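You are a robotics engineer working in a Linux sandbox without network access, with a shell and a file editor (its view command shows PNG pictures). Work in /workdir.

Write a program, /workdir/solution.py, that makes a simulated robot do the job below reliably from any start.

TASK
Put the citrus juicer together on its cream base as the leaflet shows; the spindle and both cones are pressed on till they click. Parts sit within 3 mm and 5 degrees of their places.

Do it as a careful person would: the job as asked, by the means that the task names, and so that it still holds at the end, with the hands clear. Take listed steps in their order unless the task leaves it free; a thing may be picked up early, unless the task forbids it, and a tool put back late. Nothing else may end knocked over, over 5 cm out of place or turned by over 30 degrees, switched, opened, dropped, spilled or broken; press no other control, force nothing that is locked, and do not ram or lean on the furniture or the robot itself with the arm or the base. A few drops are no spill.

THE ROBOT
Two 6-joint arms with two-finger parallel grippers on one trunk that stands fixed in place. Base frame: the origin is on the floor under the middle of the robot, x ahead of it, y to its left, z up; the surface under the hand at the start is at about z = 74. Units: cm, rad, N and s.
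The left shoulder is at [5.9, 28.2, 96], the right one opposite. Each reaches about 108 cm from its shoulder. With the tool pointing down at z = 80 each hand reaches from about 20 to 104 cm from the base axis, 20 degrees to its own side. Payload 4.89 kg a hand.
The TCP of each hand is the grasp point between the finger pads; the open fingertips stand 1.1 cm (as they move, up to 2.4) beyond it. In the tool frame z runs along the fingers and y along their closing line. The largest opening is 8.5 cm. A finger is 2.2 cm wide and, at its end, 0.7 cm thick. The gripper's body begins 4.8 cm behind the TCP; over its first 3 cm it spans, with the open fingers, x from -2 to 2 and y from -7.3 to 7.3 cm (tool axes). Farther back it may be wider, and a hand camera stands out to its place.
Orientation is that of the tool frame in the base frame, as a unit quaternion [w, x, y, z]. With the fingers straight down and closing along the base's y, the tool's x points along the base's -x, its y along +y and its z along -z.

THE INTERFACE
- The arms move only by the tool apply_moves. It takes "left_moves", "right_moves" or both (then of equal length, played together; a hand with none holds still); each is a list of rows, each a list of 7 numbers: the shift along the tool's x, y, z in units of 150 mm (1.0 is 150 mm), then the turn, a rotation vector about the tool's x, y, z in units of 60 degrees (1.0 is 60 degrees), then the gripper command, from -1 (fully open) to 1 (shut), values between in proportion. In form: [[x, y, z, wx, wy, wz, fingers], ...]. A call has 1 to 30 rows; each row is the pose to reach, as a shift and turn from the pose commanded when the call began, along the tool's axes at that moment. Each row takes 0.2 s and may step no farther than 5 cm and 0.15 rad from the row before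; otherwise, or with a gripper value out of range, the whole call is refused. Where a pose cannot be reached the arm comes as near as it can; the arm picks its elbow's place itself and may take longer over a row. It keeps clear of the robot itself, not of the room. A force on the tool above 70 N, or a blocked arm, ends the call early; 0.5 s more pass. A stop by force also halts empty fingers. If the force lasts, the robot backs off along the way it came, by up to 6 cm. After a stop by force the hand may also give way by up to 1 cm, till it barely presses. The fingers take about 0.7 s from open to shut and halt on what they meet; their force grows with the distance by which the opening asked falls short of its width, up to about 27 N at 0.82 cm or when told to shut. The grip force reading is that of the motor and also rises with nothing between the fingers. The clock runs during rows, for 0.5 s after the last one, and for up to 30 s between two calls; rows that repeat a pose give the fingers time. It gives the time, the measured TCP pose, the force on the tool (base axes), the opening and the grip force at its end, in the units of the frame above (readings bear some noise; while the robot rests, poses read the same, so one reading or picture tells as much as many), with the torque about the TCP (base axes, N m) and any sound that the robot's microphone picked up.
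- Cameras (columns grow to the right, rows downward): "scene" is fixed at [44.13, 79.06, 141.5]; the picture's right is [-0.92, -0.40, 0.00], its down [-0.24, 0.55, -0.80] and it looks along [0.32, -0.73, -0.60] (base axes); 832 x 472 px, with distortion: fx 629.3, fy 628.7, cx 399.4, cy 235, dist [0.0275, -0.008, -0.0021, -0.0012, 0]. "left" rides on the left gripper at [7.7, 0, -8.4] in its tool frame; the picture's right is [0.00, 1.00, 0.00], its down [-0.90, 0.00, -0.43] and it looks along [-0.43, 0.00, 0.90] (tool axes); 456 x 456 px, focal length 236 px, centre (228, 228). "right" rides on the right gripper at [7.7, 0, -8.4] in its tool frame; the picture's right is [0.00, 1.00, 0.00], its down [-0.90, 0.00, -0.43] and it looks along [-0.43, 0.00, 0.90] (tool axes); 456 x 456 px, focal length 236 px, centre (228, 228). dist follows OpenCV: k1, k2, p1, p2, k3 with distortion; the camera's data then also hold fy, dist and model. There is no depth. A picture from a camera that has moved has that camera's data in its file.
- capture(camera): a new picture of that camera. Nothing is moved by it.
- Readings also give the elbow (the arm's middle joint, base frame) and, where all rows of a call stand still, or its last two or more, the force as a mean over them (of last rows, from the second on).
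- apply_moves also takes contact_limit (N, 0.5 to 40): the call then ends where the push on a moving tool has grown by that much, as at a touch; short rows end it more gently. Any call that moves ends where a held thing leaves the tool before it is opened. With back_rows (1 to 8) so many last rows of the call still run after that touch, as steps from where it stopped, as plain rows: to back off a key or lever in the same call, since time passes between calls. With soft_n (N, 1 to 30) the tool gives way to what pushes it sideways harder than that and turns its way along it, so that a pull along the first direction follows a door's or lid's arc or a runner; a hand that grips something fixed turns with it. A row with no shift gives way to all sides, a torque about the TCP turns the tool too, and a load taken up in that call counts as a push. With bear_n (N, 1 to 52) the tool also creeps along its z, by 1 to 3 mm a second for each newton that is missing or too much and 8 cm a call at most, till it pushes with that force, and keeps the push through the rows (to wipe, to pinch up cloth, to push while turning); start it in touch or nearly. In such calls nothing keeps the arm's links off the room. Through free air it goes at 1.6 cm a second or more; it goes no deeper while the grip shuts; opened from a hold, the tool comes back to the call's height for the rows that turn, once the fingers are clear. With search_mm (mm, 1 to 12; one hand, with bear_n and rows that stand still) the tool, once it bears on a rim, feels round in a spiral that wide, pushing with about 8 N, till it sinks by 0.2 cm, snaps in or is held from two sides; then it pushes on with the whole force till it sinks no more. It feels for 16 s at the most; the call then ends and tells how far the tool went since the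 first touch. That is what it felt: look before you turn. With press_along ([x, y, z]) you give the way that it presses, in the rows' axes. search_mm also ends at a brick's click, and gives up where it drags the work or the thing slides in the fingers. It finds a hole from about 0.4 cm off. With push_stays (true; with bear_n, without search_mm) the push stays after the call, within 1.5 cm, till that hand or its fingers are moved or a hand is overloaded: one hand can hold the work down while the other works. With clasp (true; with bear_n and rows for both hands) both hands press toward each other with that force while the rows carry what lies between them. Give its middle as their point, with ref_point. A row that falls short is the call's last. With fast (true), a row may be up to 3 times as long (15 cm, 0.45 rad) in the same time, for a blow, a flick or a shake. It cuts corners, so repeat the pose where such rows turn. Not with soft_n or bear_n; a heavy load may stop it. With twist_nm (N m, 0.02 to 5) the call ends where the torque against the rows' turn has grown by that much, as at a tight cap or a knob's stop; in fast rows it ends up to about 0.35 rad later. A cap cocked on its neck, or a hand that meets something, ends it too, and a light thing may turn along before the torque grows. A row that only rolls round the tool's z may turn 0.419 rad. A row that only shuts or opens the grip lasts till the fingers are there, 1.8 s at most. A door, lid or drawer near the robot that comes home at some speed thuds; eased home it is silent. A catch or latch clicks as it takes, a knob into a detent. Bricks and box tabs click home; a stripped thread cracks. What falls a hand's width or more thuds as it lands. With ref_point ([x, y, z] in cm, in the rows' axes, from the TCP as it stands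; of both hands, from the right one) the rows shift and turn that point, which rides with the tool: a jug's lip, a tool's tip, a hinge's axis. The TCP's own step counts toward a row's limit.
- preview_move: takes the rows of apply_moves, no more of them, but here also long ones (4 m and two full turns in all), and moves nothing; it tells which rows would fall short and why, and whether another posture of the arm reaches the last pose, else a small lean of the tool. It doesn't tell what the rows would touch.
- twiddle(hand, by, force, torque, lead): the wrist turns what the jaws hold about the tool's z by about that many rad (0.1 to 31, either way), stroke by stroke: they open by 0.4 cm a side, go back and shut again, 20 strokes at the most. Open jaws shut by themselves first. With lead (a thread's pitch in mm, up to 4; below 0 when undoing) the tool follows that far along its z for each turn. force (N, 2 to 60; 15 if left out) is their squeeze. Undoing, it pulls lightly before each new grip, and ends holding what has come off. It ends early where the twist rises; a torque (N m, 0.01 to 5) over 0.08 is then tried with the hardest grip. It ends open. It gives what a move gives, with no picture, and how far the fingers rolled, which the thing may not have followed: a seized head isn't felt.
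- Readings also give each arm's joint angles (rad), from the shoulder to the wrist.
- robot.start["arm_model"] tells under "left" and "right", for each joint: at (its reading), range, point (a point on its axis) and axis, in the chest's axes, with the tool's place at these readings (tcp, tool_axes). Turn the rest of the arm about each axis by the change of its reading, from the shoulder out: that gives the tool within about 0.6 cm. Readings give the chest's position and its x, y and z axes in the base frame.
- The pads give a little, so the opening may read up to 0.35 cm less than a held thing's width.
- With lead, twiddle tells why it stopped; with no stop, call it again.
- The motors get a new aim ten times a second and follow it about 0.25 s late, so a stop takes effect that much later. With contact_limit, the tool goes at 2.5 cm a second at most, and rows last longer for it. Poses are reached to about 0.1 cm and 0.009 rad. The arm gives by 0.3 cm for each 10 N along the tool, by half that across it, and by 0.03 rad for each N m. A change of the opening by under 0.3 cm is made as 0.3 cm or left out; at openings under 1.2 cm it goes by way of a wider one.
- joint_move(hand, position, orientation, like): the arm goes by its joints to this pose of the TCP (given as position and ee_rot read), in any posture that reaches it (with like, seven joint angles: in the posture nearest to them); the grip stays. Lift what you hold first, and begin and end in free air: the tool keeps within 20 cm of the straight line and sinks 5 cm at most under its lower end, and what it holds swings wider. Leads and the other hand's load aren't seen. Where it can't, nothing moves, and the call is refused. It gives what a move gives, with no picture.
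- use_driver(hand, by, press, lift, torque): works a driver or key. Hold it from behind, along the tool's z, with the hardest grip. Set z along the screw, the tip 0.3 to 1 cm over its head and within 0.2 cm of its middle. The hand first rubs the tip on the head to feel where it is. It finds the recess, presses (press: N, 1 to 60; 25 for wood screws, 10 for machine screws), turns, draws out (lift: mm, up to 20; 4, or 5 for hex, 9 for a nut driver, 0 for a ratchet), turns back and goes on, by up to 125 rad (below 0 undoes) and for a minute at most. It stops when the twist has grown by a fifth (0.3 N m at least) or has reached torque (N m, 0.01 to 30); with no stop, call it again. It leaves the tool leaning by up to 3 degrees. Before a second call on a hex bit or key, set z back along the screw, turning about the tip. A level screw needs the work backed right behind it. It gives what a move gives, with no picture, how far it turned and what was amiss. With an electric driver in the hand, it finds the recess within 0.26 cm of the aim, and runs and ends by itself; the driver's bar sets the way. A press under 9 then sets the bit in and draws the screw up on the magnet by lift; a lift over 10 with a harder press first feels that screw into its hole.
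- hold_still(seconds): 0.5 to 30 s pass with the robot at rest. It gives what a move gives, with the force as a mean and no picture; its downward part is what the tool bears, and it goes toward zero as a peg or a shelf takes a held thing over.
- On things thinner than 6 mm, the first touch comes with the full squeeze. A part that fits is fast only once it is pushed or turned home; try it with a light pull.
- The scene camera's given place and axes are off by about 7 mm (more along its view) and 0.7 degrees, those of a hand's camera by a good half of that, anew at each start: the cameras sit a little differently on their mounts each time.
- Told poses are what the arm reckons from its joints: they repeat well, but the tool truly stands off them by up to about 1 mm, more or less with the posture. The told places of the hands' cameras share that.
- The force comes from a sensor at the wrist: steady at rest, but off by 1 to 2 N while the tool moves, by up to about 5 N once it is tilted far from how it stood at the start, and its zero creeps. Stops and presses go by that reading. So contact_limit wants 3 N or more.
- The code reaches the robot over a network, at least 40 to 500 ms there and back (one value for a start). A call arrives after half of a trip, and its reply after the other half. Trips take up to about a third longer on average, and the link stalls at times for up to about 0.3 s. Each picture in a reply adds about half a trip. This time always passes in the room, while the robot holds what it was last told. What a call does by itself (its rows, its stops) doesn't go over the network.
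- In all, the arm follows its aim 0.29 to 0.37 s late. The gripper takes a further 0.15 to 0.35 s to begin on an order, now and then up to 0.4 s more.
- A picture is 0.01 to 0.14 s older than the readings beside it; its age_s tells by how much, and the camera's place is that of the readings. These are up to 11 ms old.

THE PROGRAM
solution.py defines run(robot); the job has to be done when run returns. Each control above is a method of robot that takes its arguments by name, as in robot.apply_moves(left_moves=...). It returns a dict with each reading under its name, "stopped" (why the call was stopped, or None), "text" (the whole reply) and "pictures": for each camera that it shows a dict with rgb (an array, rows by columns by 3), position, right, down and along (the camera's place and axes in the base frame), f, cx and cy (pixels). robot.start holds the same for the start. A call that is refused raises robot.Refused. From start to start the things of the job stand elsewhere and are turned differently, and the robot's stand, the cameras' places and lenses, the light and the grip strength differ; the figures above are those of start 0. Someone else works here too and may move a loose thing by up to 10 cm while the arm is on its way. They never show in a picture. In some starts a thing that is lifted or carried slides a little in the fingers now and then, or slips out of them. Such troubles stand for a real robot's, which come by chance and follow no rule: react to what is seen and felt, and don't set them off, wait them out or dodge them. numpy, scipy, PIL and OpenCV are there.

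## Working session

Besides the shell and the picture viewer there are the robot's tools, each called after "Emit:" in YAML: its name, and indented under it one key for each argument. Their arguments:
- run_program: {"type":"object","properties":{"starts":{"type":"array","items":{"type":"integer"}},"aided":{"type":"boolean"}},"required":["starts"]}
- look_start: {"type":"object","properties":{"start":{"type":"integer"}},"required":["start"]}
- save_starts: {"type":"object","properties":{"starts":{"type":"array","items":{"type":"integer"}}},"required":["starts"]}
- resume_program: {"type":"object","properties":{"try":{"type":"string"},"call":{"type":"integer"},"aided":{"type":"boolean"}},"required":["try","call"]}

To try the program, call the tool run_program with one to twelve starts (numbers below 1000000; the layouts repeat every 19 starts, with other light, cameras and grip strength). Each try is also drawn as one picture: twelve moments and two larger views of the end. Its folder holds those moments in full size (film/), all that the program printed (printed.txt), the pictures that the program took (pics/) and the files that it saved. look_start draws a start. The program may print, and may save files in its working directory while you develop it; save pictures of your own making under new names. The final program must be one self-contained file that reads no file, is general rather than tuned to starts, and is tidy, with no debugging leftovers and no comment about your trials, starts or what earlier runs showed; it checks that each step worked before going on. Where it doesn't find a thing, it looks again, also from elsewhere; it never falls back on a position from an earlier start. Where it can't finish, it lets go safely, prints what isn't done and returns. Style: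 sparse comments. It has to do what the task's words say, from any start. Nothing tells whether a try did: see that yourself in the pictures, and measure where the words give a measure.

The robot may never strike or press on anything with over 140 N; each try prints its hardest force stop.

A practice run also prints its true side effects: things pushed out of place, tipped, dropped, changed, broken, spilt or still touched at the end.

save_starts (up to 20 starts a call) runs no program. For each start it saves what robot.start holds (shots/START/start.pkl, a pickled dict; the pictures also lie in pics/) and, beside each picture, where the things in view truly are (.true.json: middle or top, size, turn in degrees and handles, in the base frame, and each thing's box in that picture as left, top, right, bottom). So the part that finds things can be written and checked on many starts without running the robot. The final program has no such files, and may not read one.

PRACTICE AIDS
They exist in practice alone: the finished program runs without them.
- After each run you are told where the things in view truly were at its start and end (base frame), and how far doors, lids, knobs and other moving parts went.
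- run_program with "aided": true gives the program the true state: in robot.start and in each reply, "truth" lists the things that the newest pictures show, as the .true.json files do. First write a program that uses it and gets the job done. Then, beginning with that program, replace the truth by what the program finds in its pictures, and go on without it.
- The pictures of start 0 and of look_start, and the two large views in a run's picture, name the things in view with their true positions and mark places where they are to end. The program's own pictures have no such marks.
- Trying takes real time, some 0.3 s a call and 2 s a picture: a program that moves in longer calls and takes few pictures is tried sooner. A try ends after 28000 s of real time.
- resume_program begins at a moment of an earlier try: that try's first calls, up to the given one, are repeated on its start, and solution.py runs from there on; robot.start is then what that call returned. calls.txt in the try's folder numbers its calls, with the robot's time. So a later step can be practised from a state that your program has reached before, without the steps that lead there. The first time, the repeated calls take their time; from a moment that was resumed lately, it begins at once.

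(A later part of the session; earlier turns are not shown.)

```bash
cd /workdir && ls && wc -l src/*.py && cat src/a_geom.py src/b_parts.py
```

```text
__pycache__
build.sh
exp.py
lib0.py
pics
runs
shots
solution.py
src
start0
tmp
  101 src/a_geom.py
  154 src/b_parts.py
   79 src/c_vision.py
   74 src/d_fit.py
  144 src/e_find.py
  116 src/f_arm.py
  161 src/g_room.py
  320 src/h_job.py
   31 src/z_dev.py
 1180 total
"""Assembles the citrus juicer with two arms, guided by the hand cameras and the wrist force."""
from copy import copy
from dataclasses import dataclass
from itertools import islice, product

import cv2
import numpy as np
from scipy.optimize import least_squares
from scipy.spatial.transform import Rotation

TABLE = 74.0
UP = np.array([0.0, 0.0, 1.0])
OPENING = 1.8  # how much wider than a part the fingers stand before they take it
HAND_CAMERA = np.array([8.2, 0.0, -10.1])


def unit(v):
    return v / np.maximum(np.linalg.norm(v, axis=-1, keepdims=True), 1e-9)


def turn(vector):
    return Rotation.from_rotvec(vector).as_matrix()


def circle(degrees):
    """Level unit vectors with these headings."""
    angle = np.radians(degrees)
    return np.stack([np.cos(angle), np.sin(angle), 0.0 * angle], -1)


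def wrap(degrees):
    return (degrees + 180) % 360 - 180


def heading(v):
    return np.degrees(np.arctan2(v[..., 1], v[..., 0]))


def level(v):
    return v * [1, 1, 0]


def pointing(yaw, lean=0.0):
    """Tool axes with the fingers down, leaning by `lean` degrees toward the heading `yaw`."""
    return Rotation.from_euler("ZY", [yaw, 180 - lean], degrees=True).as_matrix()


@dataclass
class Pose:
    p: np.ndarray
    R: np.ndarray

    def __matmul__(self, other):
        if isinstance(other, Pose):
            return Pose(self @ other.p, self.R @ other.R)
        return self.p + np.asarray(other) @ self.R.T

    def __add__(self, shift):
        return Pose(self.p + shift, self.R)

    @property
    def inverse(self):
        return Pose(-self.R.T @ self.p, self.R.T)

    @property
    def tilt(self):
        return np.degrees(np.arccos(np.clip(self.R[2, 2], -1, 1)))


def upright(x, y, z=TABLE, yaw=0.0):
    return Pose(np.array([x, y, z], float), turn(UP * np.radians(yaw)))


def tipped(place, tilt, azimuth):
    """A pose whose z leans by `tilt` toward `azimuth`, with its y level."""
    return Pose(place, Rotation.from_euler("ZY", [azimuth, tilt], degrees=True).as_matrix())


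def fingertip(gap):
    """How far the fingertips stand beyond the TCP at this opening."""
    return float(np.interp(gap, [1.2, 2.6, 4, 5.5, 7, 8.5], [2.43, 2.4, 2.28, 2.03, 1.65, 1.1]))


def finger_hulls(gap):
    """Corners of the convex pieces of the fingers and palm, in the tool frame."""
    y, z = gap / 2, fingertip(gap)
    pad = [(y, z), (y + 0.7, z), (y + 1.45, z - 0.6), (y + 1.45, z - 3.9), (y, z - 3.9)]
    link = [(y, z - 3.5), (y + 1.5, z - 3.4), (y + 3.3, z - 4.3), (7.3, -7.0), (7.3, -9.0), (0.5, -8.0)]
    palm = [(0, -4.8), (2.0, -4.8), (3.8, -8.0), (0, -9.0)]
    return [np.array([(sx * half, sy * a, b) for a, b in outline for sx in (-1, 1)])
            for outline, half in ((pad, 1.15), (link, 1.9), (palm, 1.9)) for sy in (-1, 1)]


def hand_balls(gap):
    """Balls (x, y, z, radius) that fill the gripper, its camera and the wrist, in the tool frame."""
    y, z = gap / 2, fingertip(gap)
    finger = [(-0.6, y + 0.45, z - 0.55, 0.55), (0.6, y + 0.45, z - 0.55, 0.55), (0, y + 0.6, z - 1.8, 1.1),
              (0, y + 1.0, z - 3.3, 1.3), (0, y + 1.7, z - 5.3, 1.9), (0, 4.4 + 0.13 * gap, -7.5, 2.2)]
    body = [(0, 0, -7, 2.5), (-4.4, 0, -10.4, 2.3), (5.5, 0, -11.5, 1.8), (*HAND_CAMERA, 2.8)]
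    wrist = [(0, 0, -11, 4), (0, 0, -15, 4.2), (0, 0, -20, 4.6), (0, 0, -25, 5)]
    return np.vstack([finger, np.array(finger) * [1, -1, 1, 1], body, wrist])


FACES = circle(np.arange(-90, 91, 15))[:, :2]


class Shape:
    """A solid of revolution. Outline corners are (radius, height), with a third item where they show as a ring."""

    def __init__(self, outline, clear=False, lines=()):
        self.corners = np.array([corner[:2] for corner in outline], float)
        self.rings = [i for i, corner in enumerate(outline) if len(corner) > 2]
        self.clear = clear
        self.lines = np.array(lines, float).reshape(-1, 2, 3)
        ends = self.lines.reshape(-1, 3)
        spokes = np.column_stack([np.hypot(ends[:, 0], ends[:, 1]), ends[:, 2]])
        self.hull = np.vstack([self.corners, spokes, spokes * [1, 0]])
        self.radius, self.height = self.hull.max(0)

    def distance(self, points):
        """How far each point is from the convex hull, at the least."""
        flat = np.stack([np.hypot(points[..., 0], points[..., 1]), points[..., 2]], -1)
        return (flat @ FACES.T - (self.hull @ FACES.T).max(0)).max(-1)

    def cloud(self):
        """Points spread over the rims and the underside."""
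        rims = [self.hull[i] for i in set((self.hull @ FACES[::2].T).argmax(0))]
        rims += [(r, 0) for r in np.arange(0, self.radius - 1.5, 2)]
        return np.vstack([r * circle(np.linspace(0, 360, int(2 + 3 * r), endpoint=False)) + z * UP for r, z in rims])

    def hides(self, points, eye):
        """Whether the solid lies between each point and the eye."""
        if self.clear:
            return np.zeros(len(points), bool)
        ray = eye - points
        rise = np.where(np.abs(ray[:, 2:]) < 1e-3, 1e-3, ray[:, 2:])
        (r, z), (dr, dz) = self.corners[:-1].T, np.diff(self.corners, axis=0).T
        s0, s1 = (z - points[:, 2:]) / rise, dz / rise
        h0, h1 = points[:, None, :2] + s0[..., None] * ray[:, None, :2], s1[..., None] * ray[:, None, :2]
        a, b, c = (h1 * h1).sum(2) - dr * dr, (h0 * h1).sum(2) - r * dr, (h0 * h0).sum(2) - r * r
        a = np.where(np.abs(a) < 1e-9, 1e-9, a)
        square = b * b - a * c
        u = (np.array([-1, 1])[:, None, None] * np.sqrt(np.abs(square)) - b) / a
        ahead = (s0 + u * s1) * np.linalg.norm(ray, axis=1, keepdims=True) > 0.12
        return ((square > 0) & (u >= 0) & (u <= 1) & ahead).any((0, 2))

    def edges(self, eye):
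        """Points and tangents of the rings and contours that an eye at this place sees."""
        points, tangents = [], []
        faces = np.diff(self.corners, axis=0)
        for i, (r, z) in enumerate(self.corners[1:-1], 1):
            angles = np.linspace(0, 360, int(22 + 10 * r), endpoint=False)
            if i not in self.rings:
                out = circle(angles) @ eye - r
                below, above = (dz * out - dr * (eye[2] - z) > 0 for dr, dz in faces[i - 1:i + 1])
                angles = angles[(below != above) & (r > 0.8 * self.corners[self.corners[:, 1] >= z, 0].max())]
            points.append(r * circle(angles) + z * UP)
            tangents.append(circle(angles + 90))
        lines = list(self.lines)
        away, bearing = np.hypot(*eye[:2]), np.degrees(np.arctan2(eye[1], eye[0]))
        for (r, z), (dr, dz) in zip(self.corners, faces):
            cosine = (r + dr / dz * (eye[2] - z)) / max(away, 1e-3) if dz > 0.35 else 1
            if abs(cosine) < 0.9:
                for side in circle(bearing + np.array([-1, 1]) * np.degrees(np.arccos(cosine))):
                    lines.append((r * side + z * UP, (r + dr) * side + (z + dz) * UP))
        for a, b in lines:
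            count = int(2 + 2.5 * np.linalg.norm(b - a))
            points.append(a + (np.arange(count)[:, None] + 0.5) / count * (b - a))
            tangents.append(np.tile(unit(b - a), (count, 1)))
        points, tangents = np.vstack(points), np.vstack(tangents)
        seen = ~self.hides(points, eye)
        return points[seen], tangents[seen]


class Group:
    """Shapes that are fitted as one, each with its pose in the group."""

    def __init__(self, members):
        self.members = members

    def edges(self, eye):
        points, tangents = [], []
        for shape, pose in self.members:
            own, along = shape.edges(pose.inverse @ eye)
            points.append(pose @ own)
            tangents.append(along @ pose.R.T)
        points, tangents = np.vstack(points), np.vstack(tangents)
        seen = ~hidden(points, eye, self.members)
        return points[seen], tangents[seen]


def hidden(points, eye, solids):
    covered = np.zeros(len(points), bool)
    for shape, pose in solids:
        covered |= shape.hides(pose.inverse @ points, pose.inverse @ eye)
    return covered


RING = True
BLADE = np.array([[(1.5, side, 2.25), (4.7, side, 2.25)] for side in (-0.16, 0.16)])
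SHAPES = {
    "base": Shape([(0, 0), (7.3, 0), (7.23, 3.92, RING), (7, 5.95), (6.52, 6.81), (1.13, 6.88, RING),
                   (1.17, 8.98, RING), (0.78, 9.21, RING), (0.72, 9.07), (0.65, 7), (0, 7)]),
    "jug": Shape([(1.22, 0), (5.93, 0, RING), (6.82, 6.44, RING), (6.51, 6.46), (5.88, 0.14), (1.54, 0.4),
                  (1.55, 2.94, RING), (1.24, 2.94, RING), (1.22, 0)], clear=True),
    "spindle": Shape([(0, 0), (0.58, 0, RING), (0.61, 6.9), (0.98, 6.91), (1.01, 7.78, RING), (0.61, 7.78),
                      (0.61, 10.73, RING), (0, 10.9)]),
    "sieve": Shape([(1.1, 0), (5.76, 0), (6.1, 2.28), (6.92, 2.21), (6.93, 2.25, RING), (6.09, 2.26, RING),
                    (5.56, 0.36, RING), (1.42, 0.5), (1.29, 2.47), (1.06, 2.46, RING), (1.1, 0)]),
    "basket": Shape([(1.5, 0), (5.1, 0), (5.7, 1.65), (6.89, 1.41), (6.9, 3.36, RING), (6.58, 3.36, RING), (6.5, 2.3),
                     (5.63, 1.77, RING), (5, 0.37, RING), (1.73, 0.6), (1.72, 2.8), (1.46, 2.47, RING), (1.5, 0)]),
    "paddle": Shape([(0.65, 1.8), (1.2, 1.8), (1.21, 3.2, RING), (0.64, 3.2, RING), (0.65, 1.8)],
                    lines=[BLADE @ turn(UP * np.radians(angle)).T for angle in (0, 120, 240)]),
    "small cone": Shape([(0, 1.6), (0.7, 1.6), (0.75, 0, RING), (2.7, 0), (2.71, 0.3, RING), (2.19, 0.28, RING),
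                         (2.22, 1.5, RING), (1.88, 2.25), (1.18, 3.12), (0, 3.76)]),
    "large cone": Shape([(0, 3), (2.3, 1.4), (2.3, 0, RING), (2.92, 0), (2.92, 2.06), (2.41, 3.27), (1.63, 4.25),
                         (0, 5.67)]),
    "lid": Shape([(6.3, 0), (6.3, 0.8), (7.37, 0.99), (7.37, 1.02, RING), (6.81, 1.4), (5.89, 5.9, RING), (3.46, 8.07),
                  (1.08, 7.89, RING), (1.3, 9.82, RING), (0, 10)]),
    "block": Shape([(0, 0), (3.49, 0), (3.49, 3.17, RING), (0.73, 3.27, RING), (0.75, 0.6), (0, 0.6)]),
    "handle": Shape([(0, 1.2), (1.3, 1.2), (1.3, 6.0), (0, 6.0)], clear=True),
}
HANDLE_PLACES = [upright(r, 0, 0) for r in (7.8, 9.9)]
HANDLE_BAR = np.array([(8.0, 5.0), (8.8, 5.0), (9.6, 4.8), (10.3, 4.1)])
IN_BLOCK = upright(0, 0, 0.6)


@dataclass(frozen=True)
class Part:
    colour: tuple  # brightness, warmth and greenness, each against the counter's wood
    probes: tuple  # rings (radius, height) where that colour shows from above
    contrast: float  # least edge strength of a true outline
    seat: float = 0.0  # height of the foot above the counter, once assembled
    tips: float = 0.0  # height of the fingertips above the foot, when gripped
    width: float = 0.0  # width at the grip
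    clicks: bool = False
    period: int = 0  # turn after which it looks the same again; 0 if it is round
    tumbles: tuple = ()  # tilts at which it can come to lie


PARTS = {
    "base": Part((0.53, -0.17, 0.01), ((3, 7), (5.5, 7)), 0.5),
    "jug": Part((-0.02, -0.11, 0.0), ((3.2, 3), (5, 5)), 0.26, 7.0, 0.8, 3.1, period=360),
    "spindle": Part((0.49, -0.19, 0.0), ((0.2, 10.5), (0.7, 7.7)), 0.4, 7.0, 8.05, 1.2, True, tumbles=(87,)),
    "sieve": Part((0.16, -0.18, 0.0), ((3.5, 0.5), (6.4, 2.5)), 0.45, 11.5, 0.8, 2.75),
    "basket": Part((-0.15, 0.11, -0.06), ((3.5, 0.6), (6, 2.3)), 0.4, 12.3, 0.85, 3.5),
    "paddle": Part((-0.2, -0.12, 0.3), ((0.92, 3.25),), 0.35, 13.0, 2.35, 2.35, period=120),
    "small cone": Part((0.17, 0.06, 0.15), ((0.8, 3), (1.7, 1.8)), 0.4, 16.3, 0.45, 4.3, True,
                       tumbles=(110, 135)),
    "large cone": Part((0.48, -0.18, 0.0), ((1, 4.5), (2.2, 2.5)), 0.52, 16.6, 0.35, 5.7, True,
                       tumbles=(95, 130)),
    "lid": Part((0.08, -0.15, 0.01), ((3, 8), (5, 6)), 0.36, 14.9, 8.5, 2.5),
}
ORDER = list(PARTS)[1:]
LEAFLET_HEADING = -90
```

```bash
cd /workdir && cat src/c_vision.py src/d_fit.py src/e_find.py
```

```text
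class View:
    """One picture of a hand camera, with its edge and colour features."""

    def __init__(self, picture, tool, gap, mount):
        self.told = Pose(np.array(picture["position"], float),
                         np.column_stack([picture["right"], picture["down"], picture["along"]]))
        self.focal = picture["f"]
        self.centre = np.array([picture["cx"], picture["cy"]]) - 0.5
        self.tool, self.gap, self.mount = tool, gap, mount
        rgb = picture["rgb"].astype(np.float32)
        self.size = rgb.shape[:2]
        red, green, blue = cv2.split(cv2.GaussianBlur(rgb, (0, 0), 0.6))
        total = red + green + blue + 30
        self.colour = cv2.merge([np.log(total), (red - blue) / total, (2 * green - red - blue) / total])
        light = total / cv2.GaussianBlur(total, (0, 0), 12)
        self.features = cv2.merge([light, 3 * self.colour[..., 1], 2 * self.colour[..., 2]])
        dx, dy = (cv2.Sobel(self.features, cv2.CV_32F, *order, scale=1 / 8) for order in ((1, 0), (0, 1)))
        self.tensor = cv2.merge([(dx * dx).sum(2), (dx * dy).sum(2), (dy * dy).sum(2)])
        self.free = self.outside_fingers()
        self.colour -= self.wood_colour()

    def camera(self, mount=None):
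        mount = self.mount if mount is None else mount
        return self.told @ Pose(mount[:3], turn(mount[3:]))

    def project(self, points, mount=None):
        local = self.camera(mount).inverse @ points
        return local[..., :2] / np.maximum(local[..., 2:], 0.5) * self.focal + self.centre

    def outside_fingers(self):
        mask = np.ones(self.size, np.uint8)
        for hull in finger_hulls(self.gap):
            cv2.fillConvexPoly(mask, cv2.convexHull(self.project(self.tool @ hull).astype(np.int32)), 0)
        margin = 7 if self.mount.any() else 25
        mask = cv2.erode(mask, np.ones((margin, margin), np.uint8))
        return np.pad(mask[3:-3, 3:-3], 3).astype(np.float32)

    def wood_colour(self):
        colours = self.colour[self.free > 0][::7]
        colours = colours[(colours[:, 1] > 0.14) & (colours[:, 1] < 0.32) & (np.abs(colours[:, 2]) < 0.05)]
        return np.median(colours, 0) if len(colours) else 0

    def likeness(self, colour, tolerance=(0.3, 0.05, 0.05)):
        difference = (self.colour - np.float32(colour)) / np.float32(tolerance)
        return np.exp(-0.5 * (difference ** 2).sum(2)) * self.free

    @staticmethod
    def sample(image, pixels):
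        flat = pixels.reshape(-1, pixels.shape[-2], 2).astype(np.float32)
        values = cv2.remap(image, flat, None, cv2.INTER_LINEAR)
        return values.reshape(pixels.shape[:-1] + image.shape[2:])

    def sees(self, pixels):
        return self.sample(self.free, pixels) > 0.9

    def edge_strength(self, pixels, normals):
        """From 0 to 1: how clearly an edge with this normal runs through each pixel."""
        xx, xy, yy = np.moveaxis(self.sample(self.tensor, pixels), -1, 0)
        nx, ny = normals[..., 0], normals[..., 1]
        across = np.maximum(xx * nx * nx + 2 * xy * nx * ny + yy * ny * ny, 0)
        strength = np.maximum(np.sqrt(across) - 1.5 * np.sqrt(np.maximum(xx + yy - across, 0)), 0)
        return strength / (strength + 0.04)

    def nearest_edges(self, pixels, normals, reach):
        """The signed distance along each normal to the likeliest edge, and its weight."""
        steps = np.arange(-reach - 1.5, reach + 1.6, 0.5)
        line = pixels[:, None] + steps[:, None] * normals[:, None]
        side = normals[:, None, ::-1] * [1, -1]
        profile = sum(self.sample(self.features, line + k * side) for k in (-1, 0, 1)) / 3
        slope = np.linalg.norm(profile[:, 2:] - profile[:, :-2], axis=2)
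        before, here, after = slope[:, :-2], slope[:, 1:-1], slope[:, 2:]
        steps = steps[2:-2]
        peaks = np.sqrt(here) * (here >= before) * (here > after) * np.exp(-(steps / reach) ** 2)
        pick = np.arange(len(pixels)), peaks.argmax(1)
        a, b, c = before[pick], here[pick], after[pick]
        distance = steps[pick[1]] + 0.25 * np.clip((c - a) / np.maximum(2 * b - a - c, 1e-6), -1, 1)
        return distance, (peaks[pick] > 0) * b ** 2 / (b ** 2 + 0.05 ** 2)


def outline(view, shape, pose, cover=()):
    """The shape's visible edge points, with their pixels and normals in the view."""
    eye = view.camera().p
    points, tangents = shape.edges(pose.inverse @ eye)
    seen = ~hidden(pose @ points, eye, cover)
    points, tangents = points[seen], tangents[seen]
    pixels = view.project(pose @ points)
    normals = unit(view.project(pose @ (points + 0.02 * tangents)) - pixels)[:, ::-1] * [1, -1]
    return points, pixels, normals


def matches(view, shape, pose, reach, cover=()):
    """Model points, the image edges found for them, the edges' normals and their weights."""
    points, pixels, normals = outline(view, shape, pose, cover)
    if not len(points):
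        return points, pixels, normals, np.zeros(0)
    distance, weight = view.nearest_edges(pixels, normals, reach)
    return points, pixels + distance[:, None] * normals, normals, weight * view.sees(pixels)


def shifted(pose, frame, change):
    return frame @ Pose(change[:3], turn(change[3:])) @ frame.inverse @ pose


def search(view, shape, pose, frame, span, cover=()):
    """The pose with the clearest edges, within `span` (cm and rad along the frame's axes) of the given one."""
    points, _, normals = outline(view, shape, pose, cover)
    if len(points) < 10:
        return pose
    every = 1 + len(points) // 160
    local, normals = frame.inverse @ pose @ points[::every], normals[::every]
    step = 1.4 * np.linalg.norm(view.camera().p - frame.p) / view.focal
    steps = np.repeat([step, step / np.linalg.norm(local, axis=1).max()], 3)
    counts = np.ceil(np.asarray(span) / steps)
    while np.prod(2 * counts + 1) > 14000:
        counts = np.ceil(counts * 0.9 - 0.1)
    axes = [np.linspace(-s, s, int(2 * n + 1)) for s, n in zip(span, counts)]
    changes = np.stack(np.meshgrid(*axes), -1).reshape(-1, 6)
    pixels = view.project(frame @ (local @ turn(changes[:, 3:]).transpose(0, 2, 1) + changes[:, None, :3]))
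    seen = view.sees(pixels)
    scores = (view.edge_strength(pixels, normals) * seen).sum(1) / (seen.sum(1) + 0.1 * len(local))
    scores -= 0.03 * ((changes / np.maximum(span, 1e-9)) ** 2).max(1)
    return shifted(pose, frame, changes[scores.argmax()])


def refine(view, shape, pose, frame, spread, cover=(), guess=None):
    """Fits the pose to the edges; `spread` is how far it may be expected to stray from the guess."""
    free = np.flatnonzero(spread)
    guess = pose if guess is None else guess
    offset = frame.inverse @ pose @ guess.inverse @ frame
    change = np.r_[offset.p, Rotation.from_matrix(offset.R).as_rotvec()]

    def misfit(values):
        change[free] = values
        errors = ((view.project(shifted(guess, frame, change) @ points) - found) * normals).sum(1)
        damped = errors / (1 + (errors / 0.4) ** 2) ** 0.3
        return np.r_[damped * weight * 8 / np.sqrt(weight.sum() + 10), values / np.asarray(spread)[free]]

    for reach in (2.5, 2.0, 1.5, 1.5):
        points, found, normals, weight = matches(view, shape, pose, reach, cover)
        change[free] = least_squares(misfit, change[free], xtol=1e-3).x
        pose = shifted(guess, frame, change)
    return pose


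def support(view, shape, pose, cover=()):
    """The mean edge strength along the visible outline, and the share of it that is in view."""
    _, pixels, normals = outline(view, shape, pose, cover)
    seen = view.sees(pixels) if len(pixels) else np.zeros(1, bool)
    if seen.sum() < 10:
        return 0.0, 0.0
    return view.edge_strength(pixels, normals)[seen].mean(), seen.mean()


GRID = np.stack(np.meshgrid(np.arange(38, 118, 0.5), np.arange(-70, 70, 0.5), [TABLE], indexing="ij"), -1)[:, :, 0]


def resting(name, place, tilt, azimuth):
    """The pose of a part that lies on the counter with its middle over this place."""
    pose = tipped(np.zeros(3), tilt, azimuth)
    lowest = (pose @ SHAPES[name].cloud())[:, 2].min()
    return pose + level(place - pose @ (SHAPES[name].height / 2 * UP)) + (TABLE - lowest) * UP


def patches(view, like, inside, around, count=5):
    """Scores and places on the counter where a colour covers the inside points and not those around."""
    fill, spill = (sum(view.sample(like, view.project(GRID + point)) for point in points) / len(points)
                   for points in (inside, around))
    score = fill - 0.7 * spill
    peaks = np.argwhere((score == cv2.dilate(score, np.ones((7, 7), np.uint8))) & (score > 0.15))
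    return sorted(((score[i, j], GRID[i, j]) for i, j in peaks), key=lambda patch: -patch[0])[:count]


def probes(name):
    return np.vstack([r * circle(np.arange(0, 360, 45)) + z * UP for r, z in PARTS[name].probes])


def round_patches(view, name):
    r, z = PARTS[name].probes[-1]
    around = (1.3 * r + 2.2) * circle(np.arange(0, 360, 45)) + z * UP
    return [place for _, place in patches(view, view.likeness(PARTS[name].colour), probes(name), around)]


def standing_guesses(view, name, others):
    shape, foot = SHAPES[name], upright(0, 0, 0)
    span, spin = 1.0 + (shape.radius > 5), float(name == "paddle")
    if name == "spindle":
        shape, foot = Group([(SHAPES["block"], foot), (shape, IN_BLOCK)]), IN_BLOCK
    for place in round_patches(view, name):
        pose = upright(*place)
        pose = search(view, shape, pose, pose, [span, span, 0, 0, 0, spin * np.pi / 3], others)
        pose = refine(view, shape, pose, pose, [1, 1, 0, 0, 0, spin * 0.3], others)
        yield pose @ foot, *support(view, shape, pose, others)


def lying_guesses(view, name, others):
    shape = SHAPES[name]
    if name == "spindle":
        like, bars = view.likeness(PARTS[name].colour), []
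        for azimuth in range(0, 180, 10):
            bar = np.linspace(-4.5, 4.5, 5)[:, None] * circle(azimuth) + UP
            around = np.vstack([bar + side * circle(azimuth + 90) for side in (-2, 2)])
            bars += [(score, place, azimuth) for score, place in patches(view, like, bar, around, 2)]
        bars.sort(key=lambda bar: -bar[0])
        starts = [[(place, azimuth), (place, azimuth + 180)] for _, place, azimuth in bars[:6]]
    else:
        starts = [[(place, azimuth) for azimuth in range(0, 360, 30)] for place in round_patches(view, name)[:3]]
    for options in starts:
        poses = [resting(name, place, tilt, azimuth) for (place, azimuth), tilt in product(options, PARTS[name].tumbles)]
        poses = [search(view, shape, pose, middle(name, pose), [1.5, 1.5, 0, 0, 0, 0.2], others) for pose in poses]
        pose = max(poses, key=lambda pose: support(view, shape, pose, others)[0])
        pose = refine_lying(view, name, pose, others)
        yield pose, *support(view, shape, pose, others)


def middle(name, pose):
    return upright(*pose @ (SHAPES[name].height / 2 * UP), heading(pose.R[:, 2]))


def refine_lying(view, name, pose, cover):
    roll = 0.02 if name == "spindle" else 0.2
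    pose = refine(view, SHAPES[name], pose, middle(name, pose), [1, 1, roll, 0, roll, 0.2], cover)
    return tipped(pose.p, pose.tilt, heading(pose.R[:, 2]))


def colour_match(view, name, pose):
    pixels = view.project(pose @ probes(name))
    seen = view.sees(pixels)
    return view.sample(view.likeness(PARTS[name].colour), pixels)[seen].mean() if seen.sum() > 3 else 0.0


def spot(views, name, others, lying=False):
    """The likeliest pose of a part on the counter, clear of the other solids, or None."""
    best, found = 0, None
    for view in views:
        guesses = list(standing_guesses(view, name, others))
        if lying and PARTS[name].tumbles:
            guesses += lying_guesses(view, name, others)
        for pose, strength, share in guesses:
            colour = colour_match(view, name, pose)
            score = strength * share * min(colour, 0.5)
            if strength > PARTS[name].contrast and share > 0.55 and colour > 0.2 and score > best:
                if not overlaps(name, pose, others):
                    best, found = score, pose
    return found


def overlaps(name, pose, others):
    points = pose @ SHAPES[name].cloud()
    return any(shape.distance(place.inverse @ points).min() < -1 for shape, place in others)


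def track(view, name, guess, span, spread, cover=(), frame=None):
    """The part's pose near the guess, or None if the picture doesn't bear it out."""
    shape, frame = SHAPES[name], guess if frame is None else frame
    pose = refine(view, shape, search(view, shape, guess, frame, span, cover), frame, spread, cover, guess)
    return pose if support(view, shape, pose, cover)[0] > 0.8 * PARTS[name].contrast else None


def handle_heading(views, jug):
    """The heading along which a pale bar stands out from the jug."""
    headings = np.arange(0, 360, 2.0)
    bar = jug.p + HANDLE_BAR[:, :1] * circle(headings)[:, None] + HANDLE_BAR[:, 1:] * UP
    score = 0
    for view in views:
        pixels = view.project(bar + np.array([-1.3, 0, 1.3])[:, None, None, None] * circle(headings + 90)[:, None])
        left, middle, right = np.where(view.sees(pixels), view.sample(view.colour, pixels)[..., 1], np.nan)
        paler = np.nan_to_num(np.clip(np.fmin(left, right) - middle, 0, 0.1))
        score += paler.mean(1) + paler.min(1)
    return headings[np.argmax(score + np.roll(score, 1) + np.roll(score, -1))]


def calibrate(views, base):
    """The camera's mount error and the base's pose that together fit all these views, or None."""
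    shape, guess = SHAPES["base"], base
    poses = []
    for view in views:
        pose = search(view, shape, base, base, [2, 2, 0.8, 0, 0, 0])
        poses.append(refine(view, shape, pose, pose, [1, 1, 1, 0.03, 0.03, 0]))

    def misfit(values):
        errors = [((view.project(guess @ points + values[6:], values[:6]) - found) * normals).sum(1) * weight
                  for view, (points, found, normals, weight) in zip(views, edges)]
        return np.concatenate(errors + [values / [1, 1, 1, 0.03, 0.03, 0.03, 3, 3, 0.05]])

    values = np.zeros(9)
    for reach in (2.0, 2.5, 2.0, 1.5, 1.5):
        edges = [matches(view, shape, pose, reach) for view, pose in zip(views, poses)]
        values = least_squares(misfit, values, loss="cauchy", f_scale=0.5, x_scale="jac").x
        base = guess + values[6:]
        poses = [base] * len(views)
        for view in views:
            view.mount = values[:6]
    if all(support(view, shape, base)[0] > PARTS["base"].contrast for view in views):
        return values[:6], base
    return None
```

```bash
cd /workdir && cat src/f_arm.py src/g_room.py
```

```text
class Mishap(Exception):
    """An attempt went wrong in a way that another attempt may mend."""


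class Unfinished(Exception):
    """The job cannot go on."""


@dataclass
class Posture:
    pan: np.ndarray  # heading of the arm's plane
    stretch: np.ndarray  # from the shoulder to the wrist
    twist: np.ndarray  # angle of the last joint
    balls: np.ndarray  # centres of balls that fill wrist and forearm
    possible: np.ndarray


class Arm:
    REACH = 81.0
    TWIST = 165
    GIRTHS = np.array([4.6, 4.6, 6.1, 6.1, 5.5, 5.5, 5.5])

    def __init__(self, robot, name):
        self.robot, self.name = robot, name
        self.side = 1 if name == "left" else -1
        self.shoulder = np.array([6.0, 42.0 * self.side, 96.0])
        self.rest = Pose(np.array([45.0, 52.0 * self.side, 106.0]), pointing(10 * self.side))
        self.mount = np.zeros(6)
        self.command = -1.0
        self.clicks = 0
        self.read(robot.start)

    def read(self, reply):
        w, x, y, z = reply[f"{self.name}_ee_rot"]
        self.pose = Pose(np.array(reply[f"{self.name}_position"], float), Rotation.from_quat([x, y, z, w]).as_matrix())
        self.gap = reply[f"{self.name}_finger_gap"]
        self.force = np.array(reply[f"{self.name}_ft_force"], float)
        self.clicks += "snap" in reply["text"]

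    def posture(self, poses):
        """How the arm stands at each of these poses."""
        p, axes = np.array([pose.p for pose in poses]), np.array([pose.R for pose in poses])
        x, z = axes[..., 0], axes[..., 2]
        hand = p - 24.2 * z
        away = np.maximum(np.linalg.norm(level(hand - self.shoulder), axis=1), 14)
        pan = heading(hand - self.shoulder) + self.side * np.degrees(np.arcsin(13.55 / away))
        across = circle(pan + 90)
        link = unit(np.cross(z, across))
        inner, outer = hand - 10 * link, hand - 10 * link + 13.55 * self.side * across
        stretch, back = np.linalg.norm(self.shoulder - outer, axis=1), unit(self.shoulder - outer)
        bend = np.arccos(np.clip((stretch ** 2 - 270) / (78.4 * stretch), -1, 1))[:, None]
        forearm = np.cos(bend) * back + np.sin(bend) * np.cross(across, back)
        balls = np.stack([hand - 5 * link, inner - 2 * link, (inner + outer) / 2, outer + self.side * across,
                          outer + 7 * forearm, outer + 14 * forearm, outer + 22 * forearm], 1)
        twist = np.degrees(np.arctan2((np.cross(link, x) * z).sum(1), -(link * x).sum(1)))
        camera = np.linalg.norm(balls[:, 2:] - (p + axes @ HAND_CAMERA)[:, None], axis=2).min(1)
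        possible = (stretch > 25) & (stretch < self.REACH) & (np.abs(twist) < self.TWIST) & (camera > 10.5)
        return Posture(pan, stretch, twist, balls, possible)

    def attitude(self, pose):
        """The tool's lean as a rotation vector, and its roll, counted so that it never passes the wrist's stop."""
        swing = unit(np.cross(-UP, pose.R[:, 2])) * np.arccos(np.clip(-pose.R[2, 2], -1, 1))
        pan = self.posture([pose]).pan[0]
        return np.r_[swing, np.radians(pan + wrap(heading(-turn(-swing) @ pose.R[:, 0]) - pan))]

    def between(self, start, goal, step):
        a, b = self.attitude(start), self.attitude(goal)
        angle = np.linalg.norm((b - a)[:3]) + abs(b[3] - a[3])
        count = int(max(np.linalg.norm(goal.p - start.p) / step, angle / 0.12)) + 1
        shares = np.arange(1, count + 1)[:, None] / count
        places, attitudes = start.p + shares * (goal.p - start.p), a + shares * (b - a)
        axes = turn(attitudes[:, :3]) @ turn(attitudes[:, 3:] * UP) @ pointing(0)
        return [Pose(p, R) for p, R in zip(places, axes)]

    def send(self, poses, **options):
        steps = [self.pose.inverse @ pose for pose in poses]
        rows = [np.r_[step.p / 15, Rotation.from_matrix(step.R).as_rotvec() * 3 / np.pi, self.command].tolist()
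                for step in steps]
        reply = self.robot.apply_moves(**{f"{self.name}_moves": rows}, **options)
        self.read(reply)
        return reply["stopped"]

    def move(self, goal, step=4.0, **options):
        """Goes straight toward the goal and tells why it stopped early, if it did."""
        poses = self.between(self.pose, goal, step)
        for first in range(0, len(poses), 20):
            stopped = self.send(poses[first:first + 20], **options)
            if stopped:
                return stopped
        return None

    def go(self, goal, step=4.0, **options):
        stopped = self.move(goal, step, **options)
        if stopped or np.linalg.norm(self.pose.p - goal.p) > 0.8:
            raise Mishap(stopped or "the arm fell short")

    def grip(self, gap):
        self.command = float(np.clip(1 - gap / 4.25, -1, 1))
        self.send([self.pose])

    def look(self):
        return View(self.robot.capture(camera=self.name)["pictures"][self.name], self.pose, self.gap, self.mount)

    def leaning(self, pose, least=0):
        """This pose, leant outward no more than the reach calls for."""
        axis = circle(heading(pose.p - self.shoulder) - 90)
        poses = [Pose(pose.p, turn(np.radians(angle) * axis) @ pose.R) for angle in range(least, least + 36, 5)]
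        return poses[np.argmin(np.maximum(self.posture(poses).stretch, self.REACH - 1.5))]

    def viewpoints(self):
        """Poses from which the camera takes in this arm's side of the counter."""
        return [Pose(np.array([x, y * self.side, z], float), pointing(yaw * self.side, lean))
                for x, y, z, yaw, lean in ((66, 36, 112, 0, 8), (84, 30, 108, 0, 15), (84, 10, 108, -20, 15),
                                           (60, 6, 112, 0, 0))]


class Room:
    """Where things stand, and ways for an arm that keep clear of them."""

    MARGIN = 1.5

    def __init__(self):
        self.poses = {}
        self.stack = ["base"]
        self.clutter = np.full(GRID.shape[:2], 50, np.float32)
        self.counter = np.ones(GRID.shape[:2], bool)

    def solids(self, without=()):
        solids = [(SHAPES[name], pose) for name, pose in self.poses.items() if name not in without]
        if "jug" in self.poses and ("jug" not in without or "jug" in self.stack):
            solids += [(SHAPES["handle"], self.poses["jug"] @ place) for place in HANDLE_PLACES]
        return solids

    def stack_shape(self):
        base = self.poses["base"]
        return Group([(SHAPES[name], base.inverse @ self.poses[name]) for name in self.stack])

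    def move_stack(self, base):
        shift = base.p - self.poses["base"].p
        for name in self.stack:
            self.poses[name] += shift

    def seat(self, name, yaw=LEAFLET_HEADING):
        x, y, z = self.poses["base"].p
        return upright(x, y, z + PARTS[name].seat, yaw)

    def on_stack(self, pose):
        return np.linalg.norm(level(pose.p - self.poses["base"].p)) < 6 and pose.p[2] > TABLE + 5

    def headroom(self, target):
        """How far above its target a part is carried in or out."""
        if self.on_stack(target):
            return max(self.poses[name].p[2] + SHAPES[name].height for name in self.stack) + 2 - target.p[2]
        return 4.5 if 0.3 < target.p[2] - TABLE < 1 and target.tilt < 20 else 2.0

    def before(self, name):
        """The room as it will be when this part's turn comes."""
        room = copy(self)
        room.stack = ["base"] + ORDER[:ORDER.index(name)]
        room.poses = {**self.poses, **{part: self.seat(part) for part in room.stack}}
        return room

    def map_counter(self, views):
        """Marks the bare wood, and what never shows as wood: the leaflet and whatever else stands about."""
        cells = GRID.reshape(-1, 3)
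        drums = [(Shape([(0, 0), (shape.radius + 1, 0), (shape.radius + 1, shape.height + 1), (0, shape.height + 1)]),
                  pose) for shape, pose in self.solids()]
        seen, wood = np.zeros((2,) + GRID.shape[:2], bool)
        for view in views:
            pixels = view.project(GRID)
            seen |= view.sees(pixels) & ~hidden(cells, view.camera().p, drums).reshape(seen.shape)
            wood |= view.sample(view.likeness((0, 0, 0), (0.8, 0.045, 0.02)), pixels) > 0.4
        other = cv2.morphologyEx((seen & ~wood).astype(np.uint8), cv2.MORPH_OPEN, np.ones((9, 9), np.uint8))
        self.counter = cv2.distanceTransform(1 - other, cv2.DIST_L2, 5) > 20
        other[GRID[..., 0] < 65] = 0
        self.clutter = np.minimum(0.5 * cv2.distanceTransform(1 - other, cv2.DIST_L2, 5), 50)

    def free_place(self, name):
        """An open place on the counter, within easy reach and near the part."""
        places = GRID[self.counter & (np.abs(GRID[..., 0] - 64) < 12) & (np.abs(GRID[..., 1]) < 40)]
        if not len(places):
            raise Unfinished("there is no free place on the counter")
        free = np.min([shape.distance(pose.inverse @ (places + UP)) for shape, pose in self.solids((name,))], 0)
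        far = np.linalg.norm(places - self.poses[name].p, axis=1)
        return places[np.argmax(np.minimum(free, SHAPES[name].radius + 9) - 0.05 * far)]

    def clearance(self, arm, poses, balls, without=()):
        """For each pose, how far the arm and these balls on its tool stay from everything; -inf if it can't be."""
        posture = arm.posture(poses)
        points = np.hstack([np.array([pose @ balls[:, :3] for pose in poses]), posture.balls])
        radii = np.r_[balls[:, 3], arm.GIRTHS]
        cells = np.clip((points - GRID[0, 0])[..., 1::-1] * 2, 0, np.array(GRID.shape[1::-1]) - 1)
        distance = np.maximum(View.sample(self.clutter, cells), points[..., 2] - TABLE - 28)
        for shape, pose in self.solids(without):
            distance = np.minimum(distance, shape.distance(pose.inverse @ points))
        above = (points[..., 2] - radii > TABLE + np.where(radii < 1.5, -0.3, 0.7)).all(1)
        return np.where(posture.possible & above, (distance - radii).min(1), -np.inf)

    def route(self, arm, goal, balls, without=()):
        """The lowest way to the goal that rises, crosses and sinks clear of everything."""
        start = arm.pose

        def passable(way, margin):
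            poses = [pose for a, b in zip(way, way[1:]) for pose in arm.between(a, b, 2.0)]
            return self.clearance(arm, poses, balls, without).min() > margin

        def climbs(end, height):
            margin = min(self.MARGIN, self.clearance(arm, [end], balls, without)[0] - 0.2)
            outward, inward = unit(level(end.p - self.poses["base"].p)), unit(level(arm.shoulder - end.p))
            for aside, back in product((0, 3, 6), (0, 6, 12)):
                top = end + aside * outward + back * inward + (height - end.p[2]) * UP
                way = [end, end + aside * outward, arm.leaning(top)]
                if passable(way, margin):
                    yield way

        for height in np.arange(max(start.p[2], goal.p[2]), 125, 2.5):
            for up, down in product(islice(climbs(start, height), 3), islice(climbs(goal, height), 3)):
                if passable([up[-1], down[-1]], self.MARGIN - 0.2):
                    return up[1:] + down[::-1]
        raise Mishap("there is no clear way")


@dataclass
class Plan:
    cost: float
    arm: Arm
    grasp: Pose  # the tool in the part's frame
    target: Pose  # where the part is to go


def grasp_pose(part, yaw, lean):
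    axes, angle = pointing(yaw, lean), np.radians(lean)
    bite = 0.8 if abs(lean) <= 35 or part.width > 2 else 0.35
    height = part.tips + 1.1 * abs(np.sin(angle)) + bite * max(np.cos(angle), 0)
    return Pose(height * UP - (fingertip(part.width) - bite) * axes[:, 2], axes)


def rise(name, pose, tool):
    """How far the hand has to rise for its fingertips to be clear of the part."""
    tips = tool @ hand_balls(PARTS[name].width)[:2, :3]
    return (pose @ SHAPES[name].cloud())[:, 2].max() - tips[:, 2].min() + 2


def plan_move(room, arms, name, target):
    """The easiest arm, grasp and heading for taking the part to the target, or None."""
    part, pose = PARTS[name], room.poses[name]
    balls, spins = hand_balls(part.width + OPENING), np.arange(0, 360, 10)

    def effort(arm, tools, place, height):
        without = (name, *room.stack) if room.on_stack(place) else (name,)
        poses = [tool + share * height * UP for share in (0, 0.5, 1) for tool in tools]
        free = room.clearance(arm, poses, balls, without).reshape(3, -1).min(0)
        posture = arm.posture(poses[-len(tools):])
        cost = 12 * np.maximum(2.5 - free, 0) + 3 * np.maximum(posture.stretch - 77, 0) + np.abs(posture.twist) / 25
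        return np.where(free > 0.3, cost + [(180 - tool.tilt) / 2 for tool in tools], np.inf)

    steepest = 45 if pose.tilt < 45 else 65 if name == "spindle" else 150
    grasps = [grasp_pose(part, yaw, lean) for yaw in spins for lean in range(-steepest, steepest + 1, 5)]
    grasps = [grasp for grasp in grasps if abs((pose @ grasp).R[2, 1]) < 0.15
              and (pose @ grasp).tilt > 114 and (target @ grasp).tilt > 114]
    if not grasps:
        return None
    tools = [pose @ grasp for grasp in grasps]
    height = rise(name, pose, max(tools, key=lambda tool: tool.tilt)) + 3
    takes = [(cost, arm, grasp) for arm in arms for cost, grasp in zip(effort(arm, tools, pose, height), grasps)]
    targets = [Pose(target.p, turn(np.radians(spin) * UP) @ target.R) for spin in spins]
    askew = 25 * (spins % part.period != 0) if part.period and room.on_stack(target) else 0
    best = Plan(np.inf, None, None, None)
    for cost, arm, grasp in sorted(takes, key=lambda take: take[0]):
        if cost >= best.cost:
            break
        costs = cost + askew + effort(arm, [place @ grasp for place in targets], target, room.headroom(target))
        if costs.min() < best.cost:
            best = Plan(costs.min(), arm, grasp, targets[costs.argmin()])
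    return best if best.arm else None
```

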